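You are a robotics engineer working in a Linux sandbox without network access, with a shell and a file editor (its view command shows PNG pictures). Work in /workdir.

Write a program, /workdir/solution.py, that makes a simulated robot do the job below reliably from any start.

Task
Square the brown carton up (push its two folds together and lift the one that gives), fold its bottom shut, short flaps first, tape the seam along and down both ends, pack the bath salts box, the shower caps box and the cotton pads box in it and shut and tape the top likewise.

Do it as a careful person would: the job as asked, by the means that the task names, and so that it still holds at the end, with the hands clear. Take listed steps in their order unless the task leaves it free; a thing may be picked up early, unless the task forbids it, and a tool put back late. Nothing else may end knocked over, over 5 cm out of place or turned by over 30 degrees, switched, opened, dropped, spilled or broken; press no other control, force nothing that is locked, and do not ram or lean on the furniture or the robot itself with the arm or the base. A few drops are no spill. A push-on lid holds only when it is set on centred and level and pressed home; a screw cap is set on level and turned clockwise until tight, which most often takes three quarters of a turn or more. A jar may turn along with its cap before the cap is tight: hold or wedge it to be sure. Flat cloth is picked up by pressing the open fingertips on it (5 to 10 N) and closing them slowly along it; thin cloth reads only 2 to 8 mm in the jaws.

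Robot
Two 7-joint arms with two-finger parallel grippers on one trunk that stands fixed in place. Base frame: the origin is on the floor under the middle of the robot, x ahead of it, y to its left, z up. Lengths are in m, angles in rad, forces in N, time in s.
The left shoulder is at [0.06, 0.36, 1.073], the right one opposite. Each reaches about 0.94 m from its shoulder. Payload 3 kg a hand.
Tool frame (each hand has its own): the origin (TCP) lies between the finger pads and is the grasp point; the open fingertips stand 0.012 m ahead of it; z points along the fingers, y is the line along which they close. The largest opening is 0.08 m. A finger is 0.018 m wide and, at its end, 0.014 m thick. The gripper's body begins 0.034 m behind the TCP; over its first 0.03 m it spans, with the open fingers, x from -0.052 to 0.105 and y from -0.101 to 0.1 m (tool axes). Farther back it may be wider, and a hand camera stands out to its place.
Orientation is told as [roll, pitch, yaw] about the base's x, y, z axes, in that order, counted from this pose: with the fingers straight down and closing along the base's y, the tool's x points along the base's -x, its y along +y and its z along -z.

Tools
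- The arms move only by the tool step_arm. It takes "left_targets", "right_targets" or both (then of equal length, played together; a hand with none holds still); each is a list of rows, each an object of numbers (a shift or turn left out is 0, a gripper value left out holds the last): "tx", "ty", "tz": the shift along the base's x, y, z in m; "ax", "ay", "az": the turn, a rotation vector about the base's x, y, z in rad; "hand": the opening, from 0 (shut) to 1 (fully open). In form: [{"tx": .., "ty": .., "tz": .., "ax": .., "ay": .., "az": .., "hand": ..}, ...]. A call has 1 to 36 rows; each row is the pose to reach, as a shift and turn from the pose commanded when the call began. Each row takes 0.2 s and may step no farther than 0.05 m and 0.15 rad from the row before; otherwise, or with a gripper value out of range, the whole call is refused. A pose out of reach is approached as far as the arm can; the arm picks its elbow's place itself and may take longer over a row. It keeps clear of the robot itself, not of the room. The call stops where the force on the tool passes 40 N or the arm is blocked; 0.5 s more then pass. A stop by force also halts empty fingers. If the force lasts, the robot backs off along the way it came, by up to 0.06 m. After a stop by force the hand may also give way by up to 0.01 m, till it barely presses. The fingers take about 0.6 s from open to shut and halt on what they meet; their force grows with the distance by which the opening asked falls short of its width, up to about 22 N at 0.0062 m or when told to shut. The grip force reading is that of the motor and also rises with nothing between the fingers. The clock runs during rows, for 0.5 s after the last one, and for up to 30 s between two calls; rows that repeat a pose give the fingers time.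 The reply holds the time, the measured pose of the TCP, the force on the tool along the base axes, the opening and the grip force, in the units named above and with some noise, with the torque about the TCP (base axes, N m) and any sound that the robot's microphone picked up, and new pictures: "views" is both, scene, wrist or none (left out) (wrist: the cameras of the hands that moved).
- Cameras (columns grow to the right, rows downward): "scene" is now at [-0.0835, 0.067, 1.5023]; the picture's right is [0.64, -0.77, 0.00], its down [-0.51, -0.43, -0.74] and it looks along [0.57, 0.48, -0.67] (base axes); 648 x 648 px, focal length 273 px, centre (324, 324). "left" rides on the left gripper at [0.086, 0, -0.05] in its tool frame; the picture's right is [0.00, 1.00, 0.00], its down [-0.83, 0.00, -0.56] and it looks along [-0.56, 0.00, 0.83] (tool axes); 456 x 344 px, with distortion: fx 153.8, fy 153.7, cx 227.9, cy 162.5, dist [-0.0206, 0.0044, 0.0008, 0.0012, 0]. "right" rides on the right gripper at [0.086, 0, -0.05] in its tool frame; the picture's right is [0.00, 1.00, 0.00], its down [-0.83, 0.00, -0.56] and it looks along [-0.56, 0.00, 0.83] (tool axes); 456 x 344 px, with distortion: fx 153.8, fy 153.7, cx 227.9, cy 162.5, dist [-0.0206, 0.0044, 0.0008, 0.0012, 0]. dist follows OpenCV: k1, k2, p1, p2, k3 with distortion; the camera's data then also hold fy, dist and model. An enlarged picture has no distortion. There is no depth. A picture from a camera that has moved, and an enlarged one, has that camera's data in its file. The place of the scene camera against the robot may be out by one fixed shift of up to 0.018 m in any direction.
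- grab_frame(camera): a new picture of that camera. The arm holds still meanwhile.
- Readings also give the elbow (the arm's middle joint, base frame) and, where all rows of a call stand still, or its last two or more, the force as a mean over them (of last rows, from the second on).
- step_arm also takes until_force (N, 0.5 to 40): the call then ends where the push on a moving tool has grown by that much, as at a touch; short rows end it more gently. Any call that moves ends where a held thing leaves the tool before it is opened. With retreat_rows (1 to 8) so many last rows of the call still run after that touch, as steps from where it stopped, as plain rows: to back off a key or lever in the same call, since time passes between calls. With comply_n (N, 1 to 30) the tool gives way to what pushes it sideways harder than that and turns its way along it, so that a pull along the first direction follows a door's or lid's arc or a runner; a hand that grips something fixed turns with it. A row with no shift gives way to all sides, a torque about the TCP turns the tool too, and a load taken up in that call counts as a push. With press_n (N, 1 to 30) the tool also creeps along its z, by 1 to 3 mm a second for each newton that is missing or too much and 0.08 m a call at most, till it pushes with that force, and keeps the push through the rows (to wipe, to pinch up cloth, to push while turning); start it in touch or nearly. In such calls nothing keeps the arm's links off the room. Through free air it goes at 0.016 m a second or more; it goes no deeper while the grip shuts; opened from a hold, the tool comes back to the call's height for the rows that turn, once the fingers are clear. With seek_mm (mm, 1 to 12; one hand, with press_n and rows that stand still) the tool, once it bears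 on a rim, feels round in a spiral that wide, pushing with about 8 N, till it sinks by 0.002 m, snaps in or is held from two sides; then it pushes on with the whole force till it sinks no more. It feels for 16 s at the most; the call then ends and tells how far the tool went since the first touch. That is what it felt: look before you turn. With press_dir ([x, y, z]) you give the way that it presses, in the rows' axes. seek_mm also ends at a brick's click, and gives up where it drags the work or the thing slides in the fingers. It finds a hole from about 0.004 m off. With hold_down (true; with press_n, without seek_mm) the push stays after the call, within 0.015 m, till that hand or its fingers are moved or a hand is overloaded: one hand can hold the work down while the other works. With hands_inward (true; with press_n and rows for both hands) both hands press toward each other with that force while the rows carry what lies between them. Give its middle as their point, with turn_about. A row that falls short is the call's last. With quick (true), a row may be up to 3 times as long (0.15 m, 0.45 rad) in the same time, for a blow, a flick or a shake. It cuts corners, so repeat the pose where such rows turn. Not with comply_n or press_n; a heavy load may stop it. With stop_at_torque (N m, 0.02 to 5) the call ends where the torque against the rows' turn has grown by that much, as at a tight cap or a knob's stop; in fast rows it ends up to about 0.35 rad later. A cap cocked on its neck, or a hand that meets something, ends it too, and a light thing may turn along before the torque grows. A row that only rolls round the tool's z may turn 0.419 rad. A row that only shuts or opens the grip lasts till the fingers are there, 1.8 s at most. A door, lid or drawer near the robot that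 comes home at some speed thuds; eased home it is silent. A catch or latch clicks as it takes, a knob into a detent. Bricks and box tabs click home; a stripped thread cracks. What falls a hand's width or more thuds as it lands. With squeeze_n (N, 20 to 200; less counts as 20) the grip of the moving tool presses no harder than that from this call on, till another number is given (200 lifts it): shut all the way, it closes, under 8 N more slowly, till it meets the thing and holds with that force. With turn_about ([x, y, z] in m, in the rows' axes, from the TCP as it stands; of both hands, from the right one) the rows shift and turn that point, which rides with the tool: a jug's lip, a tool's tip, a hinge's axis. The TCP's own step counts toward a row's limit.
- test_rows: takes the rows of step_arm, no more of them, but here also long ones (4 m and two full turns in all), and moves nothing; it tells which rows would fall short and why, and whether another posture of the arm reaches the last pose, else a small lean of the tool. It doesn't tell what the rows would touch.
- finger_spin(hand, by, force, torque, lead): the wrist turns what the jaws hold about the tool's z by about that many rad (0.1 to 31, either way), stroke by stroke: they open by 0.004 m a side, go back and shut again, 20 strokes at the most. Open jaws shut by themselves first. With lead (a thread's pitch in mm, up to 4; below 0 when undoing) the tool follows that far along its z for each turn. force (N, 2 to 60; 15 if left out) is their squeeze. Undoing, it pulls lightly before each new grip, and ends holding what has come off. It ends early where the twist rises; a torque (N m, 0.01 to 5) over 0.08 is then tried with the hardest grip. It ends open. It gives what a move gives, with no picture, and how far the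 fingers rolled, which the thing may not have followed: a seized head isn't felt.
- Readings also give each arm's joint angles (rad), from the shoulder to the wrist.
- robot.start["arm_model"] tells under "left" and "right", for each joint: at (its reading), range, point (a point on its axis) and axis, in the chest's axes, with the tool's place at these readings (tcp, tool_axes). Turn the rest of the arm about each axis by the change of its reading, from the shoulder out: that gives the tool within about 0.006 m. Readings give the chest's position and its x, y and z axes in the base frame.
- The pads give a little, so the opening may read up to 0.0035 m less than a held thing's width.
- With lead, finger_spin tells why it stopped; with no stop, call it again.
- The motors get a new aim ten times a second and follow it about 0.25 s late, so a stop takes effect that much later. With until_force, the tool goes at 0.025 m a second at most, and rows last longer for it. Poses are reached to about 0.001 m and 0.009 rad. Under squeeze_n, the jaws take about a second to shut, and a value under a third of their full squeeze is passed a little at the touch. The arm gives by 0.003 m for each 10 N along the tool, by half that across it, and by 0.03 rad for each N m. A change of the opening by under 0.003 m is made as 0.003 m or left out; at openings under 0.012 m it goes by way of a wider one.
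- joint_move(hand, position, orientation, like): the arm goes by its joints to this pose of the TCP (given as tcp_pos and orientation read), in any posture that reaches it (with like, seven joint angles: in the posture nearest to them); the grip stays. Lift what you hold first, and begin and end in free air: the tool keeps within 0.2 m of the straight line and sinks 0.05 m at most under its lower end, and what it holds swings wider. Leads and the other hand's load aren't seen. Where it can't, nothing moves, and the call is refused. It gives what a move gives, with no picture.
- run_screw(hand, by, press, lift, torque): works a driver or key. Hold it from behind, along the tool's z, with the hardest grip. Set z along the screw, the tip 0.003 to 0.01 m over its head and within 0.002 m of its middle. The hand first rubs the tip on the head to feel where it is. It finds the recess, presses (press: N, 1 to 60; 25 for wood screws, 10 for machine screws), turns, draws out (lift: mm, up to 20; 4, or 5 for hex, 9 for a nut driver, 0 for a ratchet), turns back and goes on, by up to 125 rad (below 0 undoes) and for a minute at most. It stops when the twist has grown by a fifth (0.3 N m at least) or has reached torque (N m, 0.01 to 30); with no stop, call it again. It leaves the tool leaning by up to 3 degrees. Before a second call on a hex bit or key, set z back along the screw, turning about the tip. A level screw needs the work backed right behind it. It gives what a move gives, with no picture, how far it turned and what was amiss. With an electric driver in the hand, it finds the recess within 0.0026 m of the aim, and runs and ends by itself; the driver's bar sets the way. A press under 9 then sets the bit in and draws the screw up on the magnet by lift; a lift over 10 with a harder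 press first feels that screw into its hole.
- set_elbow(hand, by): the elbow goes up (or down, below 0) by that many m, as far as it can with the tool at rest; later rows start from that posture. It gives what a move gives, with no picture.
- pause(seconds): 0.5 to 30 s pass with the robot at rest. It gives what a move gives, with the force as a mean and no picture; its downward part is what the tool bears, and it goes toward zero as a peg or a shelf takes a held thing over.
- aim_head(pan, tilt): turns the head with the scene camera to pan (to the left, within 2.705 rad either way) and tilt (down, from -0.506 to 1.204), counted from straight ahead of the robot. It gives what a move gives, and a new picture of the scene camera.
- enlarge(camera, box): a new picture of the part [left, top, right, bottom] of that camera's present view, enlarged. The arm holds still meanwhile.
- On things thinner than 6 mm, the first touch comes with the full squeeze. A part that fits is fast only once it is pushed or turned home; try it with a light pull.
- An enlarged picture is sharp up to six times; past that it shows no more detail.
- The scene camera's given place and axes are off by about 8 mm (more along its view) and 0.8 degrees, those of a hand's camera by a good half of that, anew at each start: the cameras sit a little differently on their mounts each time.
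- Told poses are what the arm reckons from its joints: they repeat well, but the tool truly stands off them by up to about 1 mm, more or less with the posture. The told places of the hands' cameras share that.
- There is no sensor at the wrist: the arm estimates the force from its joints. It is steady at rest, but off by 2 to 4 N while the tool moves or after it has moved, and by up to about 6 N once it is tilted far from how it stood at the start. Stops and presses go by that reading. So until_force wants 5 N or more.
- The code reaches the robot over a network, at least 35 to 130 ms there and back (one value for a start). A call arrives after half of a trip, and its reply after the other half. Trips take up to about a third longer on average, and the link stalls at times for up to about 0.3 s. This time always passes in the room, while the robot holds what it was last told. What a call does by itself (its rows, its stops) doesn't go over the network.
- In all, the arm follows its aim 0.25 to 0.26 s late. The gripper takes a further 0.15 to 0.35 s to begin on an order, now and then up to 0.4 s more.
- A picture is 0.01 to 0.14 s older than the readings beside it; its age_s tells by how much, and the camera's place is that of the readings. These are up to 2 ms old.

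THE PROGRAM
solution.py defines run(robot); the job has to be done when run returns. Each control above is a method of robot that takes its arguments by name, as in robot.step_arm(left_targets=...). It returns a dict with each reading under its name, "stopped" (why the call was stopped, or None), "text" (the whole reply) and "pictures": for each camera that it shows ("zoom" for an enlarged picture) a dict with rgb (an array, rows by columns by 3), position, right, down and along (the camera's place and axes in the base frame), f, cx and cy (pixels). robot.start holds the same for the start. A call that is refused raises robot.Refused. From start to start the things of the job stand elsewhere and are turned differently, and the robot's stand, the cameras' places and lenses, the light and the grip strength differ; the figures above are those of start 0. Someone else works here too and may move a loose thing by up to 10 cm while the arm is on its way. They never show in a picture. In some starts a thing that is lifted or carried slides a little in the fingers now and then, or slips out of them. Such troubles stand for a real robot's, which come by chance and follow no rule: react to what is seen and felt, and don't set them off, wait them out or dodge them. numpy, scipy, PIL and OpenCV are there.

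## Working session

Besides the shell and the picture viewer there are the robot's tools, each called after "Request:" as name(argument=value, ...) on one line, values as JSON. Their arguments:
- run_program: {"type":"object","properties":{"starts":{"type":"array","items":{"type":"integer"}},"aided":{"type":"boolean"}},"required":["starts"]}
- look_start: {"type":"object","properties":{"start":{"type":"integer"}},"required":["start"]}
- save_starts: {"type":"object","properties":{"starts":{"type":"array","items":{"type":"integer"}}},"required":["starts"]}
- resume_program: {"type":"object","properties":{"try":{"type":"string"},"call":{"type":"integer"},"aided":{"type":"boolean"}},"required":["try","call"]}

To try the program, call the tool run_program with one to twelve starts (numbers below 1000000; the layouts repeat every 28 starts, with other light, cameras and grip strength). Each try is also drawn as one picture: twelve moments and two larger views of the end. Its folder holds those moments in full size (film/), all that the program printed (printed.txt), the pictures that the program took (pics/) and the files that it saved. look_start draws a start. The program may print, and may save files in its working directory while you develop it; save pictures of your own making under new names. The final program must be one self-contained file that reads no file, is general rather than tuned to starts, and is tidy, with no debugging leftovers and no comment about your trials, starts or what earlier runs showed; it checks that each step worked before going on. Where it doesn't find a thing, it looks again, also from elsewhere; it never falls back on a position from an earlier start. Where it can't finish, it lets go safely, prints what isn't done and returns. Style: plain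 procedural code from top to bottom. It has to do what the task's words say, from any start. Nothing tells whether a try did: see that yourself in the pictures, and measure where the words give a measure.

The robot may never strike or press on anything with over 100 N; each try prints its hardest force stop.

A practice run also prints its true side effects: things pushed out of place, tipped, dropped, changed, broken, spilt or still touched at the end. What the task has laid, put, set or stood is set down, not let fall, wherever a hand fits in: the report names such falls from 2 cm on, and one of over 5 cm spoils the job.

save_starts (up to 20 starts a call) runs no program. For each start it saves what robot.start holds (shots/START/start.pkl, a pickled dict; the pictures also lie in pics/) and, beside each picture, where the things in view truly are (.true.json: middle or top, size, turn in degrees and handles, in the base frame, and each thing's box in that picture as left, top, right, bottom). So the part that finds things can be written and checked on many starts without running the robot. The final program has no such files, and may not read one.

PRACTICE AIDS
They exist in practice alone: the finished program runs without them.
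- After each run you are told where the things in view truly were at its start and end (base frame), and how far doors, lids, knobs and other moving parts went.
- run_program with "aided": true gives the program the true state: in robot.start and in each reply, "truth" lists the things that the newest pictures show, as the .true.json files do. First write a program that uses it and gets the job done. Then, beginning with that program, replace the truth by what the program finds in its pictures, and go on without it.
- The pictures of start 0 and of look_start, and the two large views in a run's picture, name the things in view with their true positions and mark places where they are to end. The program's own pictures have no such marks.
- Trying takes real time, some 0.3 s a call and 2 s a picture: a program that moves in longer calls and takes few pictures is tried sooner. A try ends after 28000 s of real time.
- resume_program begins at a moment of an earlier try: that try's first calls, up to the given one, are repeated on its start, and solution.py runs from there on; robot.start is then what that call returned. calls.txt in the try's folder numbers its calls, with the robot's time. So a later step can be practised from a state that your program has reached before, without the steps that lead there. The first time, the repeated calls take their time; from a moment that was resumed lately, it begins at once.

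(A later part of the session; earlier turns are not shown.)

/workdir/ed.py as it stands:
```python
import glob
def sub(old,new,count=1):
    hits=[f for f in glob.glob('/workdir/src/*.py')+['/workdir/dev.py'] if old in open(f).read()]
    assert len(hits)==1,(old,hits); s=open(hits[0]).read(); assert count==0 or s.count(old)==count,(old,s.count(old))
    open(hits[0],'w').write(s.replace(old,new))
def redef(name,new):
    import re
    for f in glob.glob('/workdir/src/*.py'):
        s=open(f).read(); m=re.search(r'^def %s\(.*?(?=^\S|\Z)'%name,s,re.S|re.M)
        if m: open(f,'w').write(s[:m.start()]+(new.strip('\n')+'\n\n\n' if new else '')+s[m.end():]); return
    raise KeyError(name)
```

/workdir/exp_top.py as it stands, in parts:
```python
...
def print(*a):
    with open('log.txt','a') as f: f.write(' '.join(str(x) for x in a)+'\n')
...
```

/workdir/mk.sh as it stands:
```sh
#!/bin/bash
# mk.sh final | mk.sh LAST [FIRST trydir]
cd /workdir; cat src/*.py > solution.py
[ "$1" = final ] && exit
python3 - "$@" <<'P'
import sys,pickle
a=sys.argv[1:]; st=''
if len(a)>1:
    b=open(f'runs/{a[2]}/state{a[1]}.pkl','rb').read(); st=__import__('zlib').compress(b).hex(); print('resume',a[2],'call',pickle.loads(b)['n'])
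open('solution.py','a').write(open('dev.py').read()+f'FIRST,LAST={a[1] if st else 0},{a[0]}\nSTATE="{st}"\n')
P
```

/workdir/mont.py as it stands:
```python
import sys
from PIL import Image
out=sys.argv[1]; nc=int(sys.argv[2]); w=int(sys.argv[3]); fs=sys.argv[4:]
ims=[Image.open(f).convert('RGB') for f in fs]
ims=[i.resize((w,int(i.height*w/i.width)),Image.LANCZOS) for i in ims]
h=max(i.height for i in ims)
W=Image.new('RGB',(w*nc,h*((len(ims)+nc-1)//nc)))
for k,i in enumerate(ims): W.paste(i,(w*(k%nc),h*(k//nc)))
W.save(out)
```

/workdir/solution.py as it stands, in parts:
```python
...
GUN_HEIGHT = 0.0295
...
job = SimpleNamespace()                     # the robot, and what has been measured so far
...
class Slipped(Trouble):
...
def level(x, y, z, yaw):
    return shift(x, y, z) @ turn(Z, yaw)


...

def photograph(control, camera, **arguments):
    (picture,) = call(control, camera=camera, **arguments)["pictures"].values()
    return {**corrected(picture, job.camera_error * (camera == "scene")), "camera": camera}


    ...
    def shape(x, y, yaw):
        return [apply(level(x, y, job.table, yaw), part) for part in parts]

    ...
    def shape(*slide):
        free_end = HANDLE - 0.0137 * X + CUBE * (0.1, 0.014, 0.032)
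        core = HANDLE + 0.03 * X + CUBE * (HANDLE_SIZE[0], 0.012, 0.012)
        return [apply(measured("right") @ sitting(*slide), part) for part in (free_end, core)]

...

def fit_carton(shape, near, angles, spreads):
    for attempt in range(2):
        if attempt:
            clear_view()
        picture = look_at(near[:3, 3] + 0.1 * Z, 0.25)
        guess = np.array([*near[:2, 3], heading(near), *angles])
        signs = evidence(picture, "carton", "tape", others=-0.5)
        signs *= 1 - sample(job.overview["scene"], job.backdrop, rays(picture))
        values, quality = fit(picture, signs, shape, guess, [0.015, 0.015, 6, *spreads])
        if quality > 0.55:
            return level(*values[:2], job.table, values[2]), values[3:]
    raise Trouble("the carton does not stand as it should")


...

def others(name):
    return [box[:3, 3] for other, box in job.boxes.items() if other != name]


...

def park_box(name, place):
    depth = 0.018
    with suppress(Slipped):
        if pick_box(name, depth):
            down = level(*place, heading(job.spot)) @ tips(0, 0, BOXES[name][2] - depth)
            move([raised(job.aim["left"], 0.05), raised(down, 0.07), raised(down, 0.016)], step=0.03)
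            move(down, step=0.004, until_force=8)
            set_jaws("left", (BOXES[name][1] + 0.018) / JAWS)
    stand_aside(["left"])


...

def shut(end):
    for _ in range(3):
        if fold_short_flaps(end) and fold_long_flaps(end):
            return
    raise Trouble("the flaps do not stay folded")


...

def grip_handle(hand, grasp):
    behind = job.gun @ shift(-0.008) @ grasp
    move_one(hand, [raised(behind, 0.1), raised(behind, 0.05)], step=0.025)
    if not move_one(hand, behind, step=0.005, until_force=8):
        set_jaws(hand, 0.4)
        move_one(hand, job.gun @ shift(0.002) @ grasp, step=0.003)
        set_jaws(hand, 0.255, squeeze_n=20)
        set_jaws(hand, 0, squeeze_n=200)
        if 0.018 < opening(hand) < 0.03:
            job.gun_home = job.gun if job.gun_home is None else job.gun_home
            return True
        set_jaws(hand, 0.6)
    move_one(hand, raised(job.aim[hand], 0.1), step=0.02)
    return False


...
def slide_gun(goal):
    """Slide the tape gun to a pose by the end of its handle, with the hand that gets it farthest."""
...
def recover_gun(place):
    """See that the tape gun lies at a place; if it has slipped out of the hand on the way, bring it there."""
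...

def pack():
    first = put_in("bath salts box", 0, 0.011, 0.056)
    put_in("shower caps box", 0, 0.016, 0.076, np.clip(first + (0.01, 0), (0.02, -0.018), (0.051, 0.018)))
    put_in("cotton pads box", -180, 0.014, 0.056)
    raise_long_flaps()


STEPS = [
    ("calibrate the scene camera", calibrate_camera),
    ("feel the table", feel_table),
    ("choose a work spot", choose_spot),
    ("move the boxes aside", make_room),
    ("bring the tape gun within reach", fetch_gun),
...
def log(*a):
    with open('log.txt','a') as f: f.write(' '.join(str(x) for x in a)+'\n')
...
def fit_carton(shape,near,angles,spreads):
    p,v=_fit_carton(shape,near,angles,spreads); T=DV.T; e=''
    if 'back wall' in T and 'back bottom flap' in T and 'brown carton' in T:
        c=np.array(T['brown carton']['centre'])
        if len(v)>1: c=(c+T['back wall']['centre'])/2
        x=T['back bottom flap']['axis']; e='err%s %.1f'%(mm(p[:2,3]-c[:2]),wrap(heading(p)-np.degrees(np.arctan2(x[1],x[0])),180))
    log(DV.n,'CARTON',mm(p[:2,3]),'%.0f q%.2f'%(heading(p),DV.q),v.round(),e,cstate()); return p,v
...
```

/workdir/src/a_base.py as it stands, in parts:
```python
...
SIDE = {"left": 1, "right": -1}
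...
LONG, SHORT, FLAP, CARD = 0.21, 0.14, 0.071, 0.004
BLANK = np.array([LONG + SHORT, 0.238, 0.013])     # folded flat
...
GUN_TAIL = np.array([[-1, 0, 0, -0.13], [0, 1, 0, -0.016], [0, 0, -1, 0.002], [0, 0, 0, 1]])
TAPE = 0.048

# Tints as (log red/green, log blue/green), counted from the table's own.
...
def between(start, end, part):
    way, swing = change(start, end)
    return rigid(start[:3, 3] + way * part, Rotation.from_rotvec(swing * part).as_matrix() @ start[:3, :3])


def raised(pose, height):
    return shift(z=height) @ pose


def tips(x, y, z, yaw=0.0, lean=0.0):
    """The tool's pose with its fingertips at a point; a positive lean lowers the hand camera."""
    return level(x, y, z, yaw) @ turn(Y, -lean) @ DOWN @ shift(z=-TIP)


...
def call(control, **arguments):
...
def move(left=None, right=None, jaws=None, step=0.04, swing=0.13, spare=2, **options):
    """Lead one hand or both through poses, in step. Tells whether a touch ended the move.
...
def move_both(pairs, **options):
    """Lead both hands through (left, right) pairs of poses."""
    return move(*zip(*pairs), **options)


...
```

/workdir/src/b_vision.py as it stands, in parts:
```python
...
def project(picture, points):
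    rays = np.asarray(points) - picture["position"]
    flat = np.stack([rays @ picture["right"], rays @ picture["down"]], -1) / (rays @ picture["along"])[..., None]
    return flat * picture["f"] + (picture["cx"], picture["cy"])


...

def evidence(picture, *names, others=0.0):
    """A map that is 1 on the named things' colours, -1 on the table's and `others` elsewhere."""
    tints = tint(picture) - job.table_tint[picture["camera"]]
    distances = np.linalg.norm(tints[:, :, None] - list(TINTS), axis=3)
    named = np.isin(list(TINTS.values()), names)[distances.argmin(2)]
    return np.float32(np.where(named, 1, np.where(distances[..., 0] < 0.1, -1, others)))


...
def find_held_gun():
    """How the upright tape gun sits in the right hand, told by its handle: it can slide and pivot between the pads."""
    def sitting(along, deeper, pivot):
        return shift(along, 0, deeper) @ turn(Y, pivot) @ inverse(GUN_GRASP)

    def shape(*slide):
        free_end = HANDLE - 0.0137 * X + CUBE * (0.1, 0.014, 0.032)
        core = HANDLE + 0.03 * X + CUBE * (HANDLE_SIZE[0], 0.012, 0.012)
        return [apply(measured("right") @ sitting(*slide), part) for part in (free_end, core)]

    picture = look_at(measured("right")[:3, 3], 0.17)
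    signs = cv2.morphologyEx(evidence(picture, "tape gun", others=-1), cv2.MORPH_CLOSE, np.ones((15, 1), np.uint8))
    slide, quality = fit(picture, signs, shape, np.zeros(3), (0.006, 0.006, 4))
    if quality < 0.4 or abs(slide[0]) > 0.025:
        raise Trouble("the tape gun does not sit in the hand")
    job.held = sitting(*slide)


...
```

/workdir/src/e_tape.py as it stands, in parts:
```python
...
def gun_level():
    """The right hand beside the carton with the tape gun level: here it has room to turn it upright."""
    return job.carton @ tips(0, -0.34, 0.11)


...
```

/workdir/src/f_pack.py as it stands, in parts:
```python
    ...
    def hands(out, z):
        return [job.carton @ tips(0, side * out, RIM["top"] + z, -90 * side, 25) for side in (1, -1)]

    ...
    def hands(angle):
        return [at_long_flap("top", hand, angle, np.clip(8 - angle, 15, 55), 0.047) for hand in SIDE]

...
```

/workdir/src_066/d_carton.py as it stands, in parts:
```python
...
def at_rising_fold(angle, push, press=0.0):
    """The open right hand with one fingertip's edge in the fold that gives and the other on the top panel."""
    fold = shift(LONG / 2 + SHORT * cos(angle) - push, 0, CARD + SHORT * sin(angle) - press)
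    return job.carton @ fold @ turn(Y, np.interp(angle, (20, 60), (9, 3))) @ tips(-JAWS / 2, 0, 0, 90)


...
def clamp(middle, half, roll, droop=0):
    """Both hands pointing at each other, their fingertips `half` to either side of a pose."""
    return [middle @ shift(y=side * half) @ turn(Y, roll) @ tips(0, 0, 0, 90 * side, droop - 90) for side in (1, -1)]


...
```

```bash
cd /workdir && cat runs/08[45]*/log.txt | grep -v "heard: rip" | cut -c1-160
```

```text
== 9 recover @155 t374
157 CARTON (624,-87) -1 q0.97 [-1. 87. 86. 94. 99.] err(0,0) -0.1 w90 b:93,92,90,90 t:-,0,-,1
165 spot left tape g (869,-157) full 0.20 
167 spot right tape g (872,-212) full 0.06 
176 spot left tape g (869,-157) full 0.20 
178 spot right tape g (873,-211) full 0.06 
FAIL @179 Trouble('the tape gun is not to be seen') [('_rec', 1565), ('recover_gun', 1154), ('find_gun', 454)] w90 b:93,92,90,90 t:-,0,-,1 [-2.841, 0.613, 2.611
== 9 recover @155 t436
158 CARTON (624,-87) -0 q0.97 [-0. 90. 90. 97. 97.]  
166 spot left tape g (697,-2) full 0.00 
168 spot right tape g (480,-600) full 0.16 
172 tape g (502,-508) 85 q0.88 err(-2,1) -0.3 z12.9 tilt176
189 tape g (593,-713) 13 q0.99 err(-1,0) -0.0 z-0.1
190 CARTON (624,-87) -1 q0.97 [-1. 90. 90. 86. 89.] err(0,0) -0.1 w90 b:-,92,-,90 t:-,-,-,1
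191 tape g (593,-713) 13 q0.98 err(-1,0) 0.1 z-0.1
193 tape g (593,-713) 13 q0.99 err(-1,0) -0.0 z-0.1
203 HELD (-2,0,4,0,25,0) q 0.75
   [223] heard: snap
235 CARTON (625,-88) -0 q0.97 [-1. 90. 91. 91. 89.] err(1,0) -0.3 w90 b:-,92,90,90 t:-,0,1,2
236 tape g (591,-712) 12 q0.99 err(-1,0) -0.6 z-0.1
237 CARTON (625,-88) -0 q0.97 [-1. 91. 92. 92. 95.] err(1,0) -0.1 w90 b:-,92,90,90 t:-,0,1,2
tape True held (-2,0,4,0,25,0)
== END @238 t606 w90 b:-,92,90,90 t:-,0,1,2
```

```bash
cd /workdir && d=runs/084_start67; python3 mont.py /tmp/m.png 3 600 $(ls $d/pics/*_zoom.png | tail -1) $d/fit_166.jpg $d/fit_168.jpg
```

```text
(no output)
```

View /tmp/m.png

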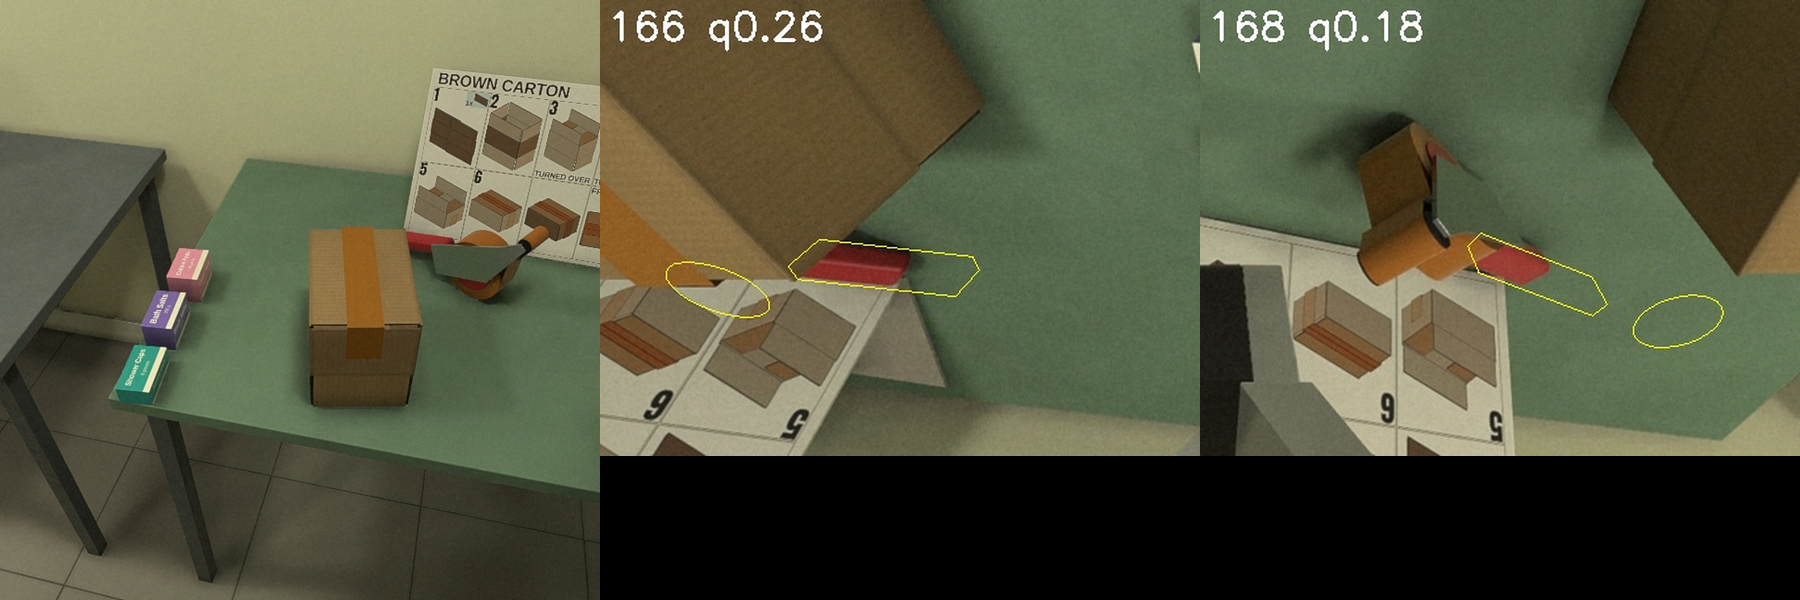

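```bash
cd /workdir && ./mk.sh 9 9 076_start69; cat >> solution.py <<'E'
def exp():
    place=job.gun
    for yaw,x,y in ((172,.66,-.45),(-112,.68,-.5),(110,.7,-.36)):
        slide_gun(level(x,y,job.table+GUN_HEIGHT,yaw)); log('--'); recover_gun(place)
STEPS[9]=('exp',exp)
E
```

```text
resume 076_start69 call 137
```

Request:
resume_program(try="076_start69", call=137, aided=true)

```text
start 69: the program ran to its end; ended at 554 s after 159 calls; force stops 0; side effects: none; picture: runs/086_start69/film.png
truly, at the start (base frame, m): brown carton middle [0.657, -0.141, 0.742], turned -77.0 degrees; bath salts box middle [0.578, 0.057, 0.765], turned -108.0 degrees; brown carton inside top [0.616, -0.151, 0.814], turned -77.0 degrees; shower caps box middle [0.668, 0.213, 0.756], turned -118.0 degrees; cotton pads box middle [0.684, 0.069, 0.767], turned 17.0 degrees; brown carton back bottom flap middle [0.608, -0.297, 0.751], turned to 0.0 degrees (shut 90.0, open 0.0); brown carton back wall middle [0.69, -0.277, 0.751], turned to 178.0 degrees (shut 90.0, open 0.0); brown carton front bottom flap middle [0.576, -0.161, 0.742], turned to 0.0 degrees (shut 90.0, open 0.0); brown carton back top flap middle [0.771, -0.258, 0.751], turned to 0.0 degrees (shut 90.0, open 0.0); brown carton left bottom flap middle [0.571, -0.126, 0.749], turned to 0.0 degrees (shut 90.0, open 0.0); brown carton left wall middle [0.649, -0.107, 0.749], turned to 2.0 degrees (shut 90.0, open 0.0); red tape gun middle [0.762, -0.513, 0.769], turned 34.0 degrees; brown carton front top flap middle [0.739, -0.122, 0.742], turned to 0.0 degrees (shut 90.0, open 0.0); brown carton left top flap middle [0.727, -0.088, 0.749], turned to 0.0 degrees (shut 90.0, open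 0.0)
truly, at the end (base frame, m): brown carton middle [0.629, -0.073, 0.859], turned 0.0 degrees; bath salts box middle [0.505, 0.4, 0.765], turned 0.0 degrees; brown carton inside top [0.629, -0.001, 0.902], turned 0.0 degrees; shower caps box middle [0.556, 0.3, 0.756], turned 0.0 degrees; cotton pads box middle [0.619, 0.4, 0.767], turned 0.0 degrees; brown carton front bottom flap middle [0.629, -0.046, 0.931], turned to 49.8 degrees (shut 90.0, open 0.0); brown carton back bottom flap middle [0.636, 0.044, 0.931], turned to 48.8 degrees (shut 90.0, open 0.0); brown carton back wall middle [0.636, 0.071, 0.859], turned to 92.8 degrees (shut 90.0, open 0.0); brown carton left bottom flap middle [0.561, -0.002, 0.902], turned to 92.3 degrees (shut 90.0, open 0.0); red tape gun middle [0.758, -0.512, 0.769], turned 34.0 degrees; brown carton left wall middle [0.526, -0.001, 0.859], turned to 87.2 degrees (shut 90.0, open 0.0)
truly, parts that move: brown carton back bottom flap turns from 90 (shut) to 0 (open) degrees: 0 at the start, 0 to 48.8 on the way, 48.8 at the end; brown carton back wall turns from 90 (shut) to 0 (open) degrees: 178 at the start, 92.8 to 178 on the way, 92.8 at the end; brown carton front bottom flap turns from 90 (shut) to 0 (open) degrees: 0 at the start, 0 to 49.8 on the way, 49.8 at the end; brown carton back top flap turns from 90 (shut) to 0 (open) degrees: 0 at the start, 0 to 0.9 on the way, 0.9 at the end; brown carton left bottom flap turns from 90 (shut) to 0 (open) degrees: 0 at the start, 0 to 92.3 on the way, 92.3 at the end; brown carton left wall turns from 90 (shut) to 0 (open) degrees: 2 at the start, 2 to 87.2 on the way, 87.2 at the end; brown carton front top flap turns from 90 (shut) to 0 (open) degrees: 0 at the start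, 0 to 1.3 on the way, 1.3 at the end; brown carton left top flap turns from 90 (shut) to 0 (open) degrees: 0 at the start, 0 to 0 on the way, 0 at the end
```

```bash
cd /workdir && cat runs/086*/log.txt | cut -c1-200
```

```text
== 9 exp @137 t247
138 tape g (762,-511) 34 q0.98 err(0,2) -0.5 z0.5
140 tape g (762,-511) 34 q0.98 err(0,2) -0.5 z0.5
152 tape g (663,-451) 173 q0.93 err(0,1) 1.1 z0.5
--
153 tape g (663,-451) 173 q0.93 err(0,1) 1.3 z0.5
161 tape g (687,-401) 172 q0.86 err(0,0) 1.5 z0.5
163 tape g (687,-401) 172 q0.89 err(0,0) 1.0 z0.5
174 tape g (684,-403) 80 q0.96 err(-1,1) 0.6 z0.5
175 tape g (684,-403) 79 q0.96 err(-1,1) 0.5 z0.5
177 tape g (684,-403) 80 q0.96 err(-1,1) 0.6 z0.5
189 tape g (759,-510) 33 q0.98 err(-1,2) 0.3 z0.5
190 tape g (760,-510) 34 q0.98 err(0,2) 0.5 z0.5
191 tape g (760,-510) 33 q0.98 err(0,2) 0.4 z0.5
193 tape g (760,-510) 33 q0.99 err(0,2) 0.4 z0.5
206 tape g (680,-498) -110 q0.98 err(-1,1) 1.7 z0.5
--
207 tape g (680,-498) -110 q0.98 err(-1,1) 1.8 z0.5
216 tape g (659,-367) -113 q0.97 err(-1,0) 1.2 z0.5
218 tape g (659,-366) -113 q0.98 err(-1,1) 1.3 z0.5
230 tape g (656,-364) -30 q0.99 err(-1,1) 0.3 z0.5
231 tape g (657,-364) -30 q0.99 err(0,1) 0.2 z0.5
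233 tape g (656,-364) -30 q0.84 err(-1,1) 0.3 z0.5
244 tape g (759,-511) 33 q0.99 err(0,1) 0.3 z0.5
245 tape g (759,-510) 33 q0.98 err(0,2) 0.2 z0.5
246 tape g (759,-510) 33 q0.98 err(0,2) 0.3 z0.5
248 tape g (759,-511) 33 q0.98 err(0,1) 0.1 z0.5
259 tape g (699,-362) 111 q0.92 err(0,1) 0.8 z0.5
--
260 tape g (699,-362) 111 q0.92 err(0,1) 0.8 z0.5
268 tape g (674,-430) 111 q0.91 err(0,0) 0.8 z0.5
270 tape g (673,-430) 111 q0.92 err(-1,0) 0.7 z0.5
281 tape g (671,-431) 79 q0.95 err(-1,1) 0.4 z0.5
282 tape g (671,-432) 79 q0.95 err(-1,0) 0.5 z0.5
284 tape g (671,-432) 79 q0.95 err(-1,0) 0.4 z0.5
295 tape g (758,-510) 34 q0.98 err(0,2) -0.4 z0.5
296 tape g (758,-511) 34 q0.98 err(0,1) -0.4 z0.5
== END @296 t554 w93 b:92,94,49,48 t:0,0,1,0
```

```bash
cd /workdir && python3 - <<'E'
from ed import *
sub('''def grip_handle(hand, grasp):
''','''def grip_handle(hand, grasp):
    """Go down astride the handle and shut the jaws in stages. Tells whether they hold it."""
''')
sub('''def others(name):
''','''def others(name):
    """Where the other boxes lie on the table."""
''')
sub('''def photograph(control, camera, **arguments):
''','''def photograph(control, camera, **arguments):
    """A new picture; the scene camera's place is corrected by its calibration."""
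''')
sub('''def park_box(name, place):
''','''def park_box(name, place):
    """One go at setting a box down at a place on the table."""
''')
sub('''def fit_carton(shape, near, angles, spreads):
''','''def fit_carton(shape, near, angles, spreads):
    """The pose near a guess, and the angles, for which shape(x, y, yaw, *angles) covers the card that is seen."""
''')
sub('''def shut(end):
''','''def shut(end):
    """Fold the upper end shut, short flaps first."""
''')
sub('''def pack():
''','''def pack():
    """Stack two boxes in the far end and set the tallest into the near end."""
''')
E
cat > lint.py <<'E'
import ast,builtins,re
s=open('solution.py').read(); t=ast.parse(s)
used={n.id for n in ast.walk(t) if isinstance(n,ast.Name) and isinstance(n.ctx,ast.Load)}
defs={n.name for n in ast.walk(t) if isinstance(n,(ast.FunctionDef,ast.ClassDef))}|{n.id for n in ast.walk(t) if isinstance(n,ast.Name) and isinstance(n.ctx,ast.Store)}|{a.asname or a.name for n in ast.walk(t) if isinstance(n,(ast.Import,ast.ImportFrom)) for a in n.names}|{n.arg for n in ast.walk(t) if isinstance(n,ast.arg)}|{n.name for n in ast.walk(t) if isinstance(n,ast.ExceptHandler)}
print('unused',defs-used-{'run','_',None}); print('undefined',used-defs-set(dir(builtins)))
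top={n.name for n in t.body if isinstance(n,ast.FunctionDef)}
for f in t.body:
    if isinstance(f,ast.FunctionDef):
        st={n.id for n in ast.walk(f) if isinstance(n,ast.Name) and isinstance(n.ctx,ast.Store)}|{n.arg for n in ast.walk(f) if isinstance(n,ast.arg)}
        ld={n.id for n in ast.walk(f) if isinstance(n,ast.Name) and isinstance(n.ctx,ast.Load)}
        if st-ld-{'_'}: print(f.name,'unused',st-ld-{'_'})
        if st&top: print(f.name,'shadows',st&top)
print('long',[(i+1,len(l)) for i,l in enumerate(s.split('\n')) if len(l)>120]); print(len(s.split('\n')),'lines')
E
./mk.sh final; python3 lint.py; awk 'length>120{print NR": "$0}' solution.py
```

```text
unused {'TAPE'}
undefined set()
project shadows {'rays'}
evidence shadows {'others'}
long [(824, 121), (869, 122), (879, 124), (881, 121), (1204, 121), (1296, 125)]
1484 lines
824:         presses = {hand: tips(0, 0.1 * side, BLANK[2] - 0.006 - 0.001 * side, -90 * side) for hand, side in SIDE.items()}
869:     lifting = [hands(*stage) for stage in ((flat, 0.014), (7, 0.013), (12, 0.011), (20, 0.007), (30, 0.004), (40, 0.003))]
879:     move(right=[at_rising_fold(angle, 0, press) for angle, press in np.linspace((103, 0.008), (131, 0.002), 5)], step=0.008)
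881:     move(right=[at_rising_fold(angle, 0, -lift) for angle, lift in ((115, 0.002), (100, 0.006), (80, 0.03))], step=0.015)
1204:     way = [raised(job.aim["right"], max(0.0, lift - 0.03)), beside, gun_level(), raised(down, 0.07), raised(down, 0.025)]
1296:         move_both([clamp(between(start, goal, part), SHORT / 2 + 0.006, 0, 45) for part in np.linspace(0, 1, 6)], step=0.008)
```

```bash
cd /workdir && python3 - <<'E'
from ed import *
sub("TAPE = 0.048\n","")
sub("""    rays = np.asarray(points) - picture["position"]
    flat = np.stack([rays @ picture["right"], rays @ picture["down"]], -1) / (rays @ picture["along"])[..., None]
""","""    sights = np.asarray(points) - picture["position"]
    flat = np.stack([sights @ picture["right"], sights @ picture["down"]], -1) / (sights @ picture["along"])[..., None]
""")
sub("def evidence(picture, *names, others=0.0):","def evidence(picture, *names, rest=0.0):")
sub("on the table's and `others` elsewhere","on the table's and `rest` elsewhere")
sub("< 0.1, -1, others)))","< 0.1, -1, rest)))")
sub("""        presses = {hand: tips(0, 0.1 * side, BLANK[2] - 0.006 - 0.001 * side, -90 * side) for hand, side in SIDE.items()}
""","""        presses = {"left": tips(0, 0.1, BLANK[2] - 0.007, -90), "right": tips(0, -0.1, BLANK[2] - 0.005, 90)}
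""")
sub("""    lifting = [hands(*stage) for stage in ((flat, 0.014), (7, 0.013), (12, 0.011), (20, 0.007), (30, 0.004), (40, 0.003))]
""","""    lifting = [hands(angle, push) for angle, push
               in ((flat, 0.014), (7, 0.013), (12, 0.011), (20, 0.007), (30, 0.004), (40, 0.003))]
""")
sub("""    move(right=[at_rising_fold(angle, 0, press) for angle, press in np.linspace((103, 0.008), (131, 0.002), 5)], step=0.008)
    call("pause", seconds=10)
    move(right=[at_rising_fold(angle, 0, -lift) for angle, lift in ((115, 0.002), (100, 0.006), (80, 0.03))], step=0.015)
""","""    past_square = [at_rising_fold(angle, 0, press) for angle, press in np.linspace((103, 0.008), (131, 0.002), 5)]
    back = [at_rising_fold(angle, 0, -lift) for angle, lift in ((115, 0.002), (100, 0.006), (80, 0.03))]
    move(right=past_square, step=0.008)
    call("pause", seconds=10)
    move(right=back, step=0.015)
""")
sub("""    way = [raised(job.aim["right"], max(0.0, lift - 0.03)), beside, gun_level(), raised(down, 0.07), raised(down, 0.025)]
    move(right=way, step=0.02, swing=0.06)
""","""    clear = raised(job.aim["right"], max(0.0, lift - 0.03))
    move(right=[clear, beside, gun_level(), raised(down, 0.07), raised(down, 0.025)], step=0.02, swing=0.06)
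""")
sub("""        move_both([clamp(between(start, goal, part), SHORT / 2 + 0.006, 0, 45) for part in np.linspace(0, 1, 6)], step=0.008)
""","""        way = [between(start, goal, part) for part in np.linspace(0, 1, 6)]
        move_both([clamp(middle, SHORT / 2 + 0.006, 0, 45) for middle in way], step=0.008)
""")
E
sed -i 's/others=-/rest=-/' src/*.py; grep -n "others" src/b_vision.py; ./mk.sh final; python3 lint.py; rm -rf src_087; cp -r src src_087
```

```text
unused set()
undefined set()
long []
1487 lines
```

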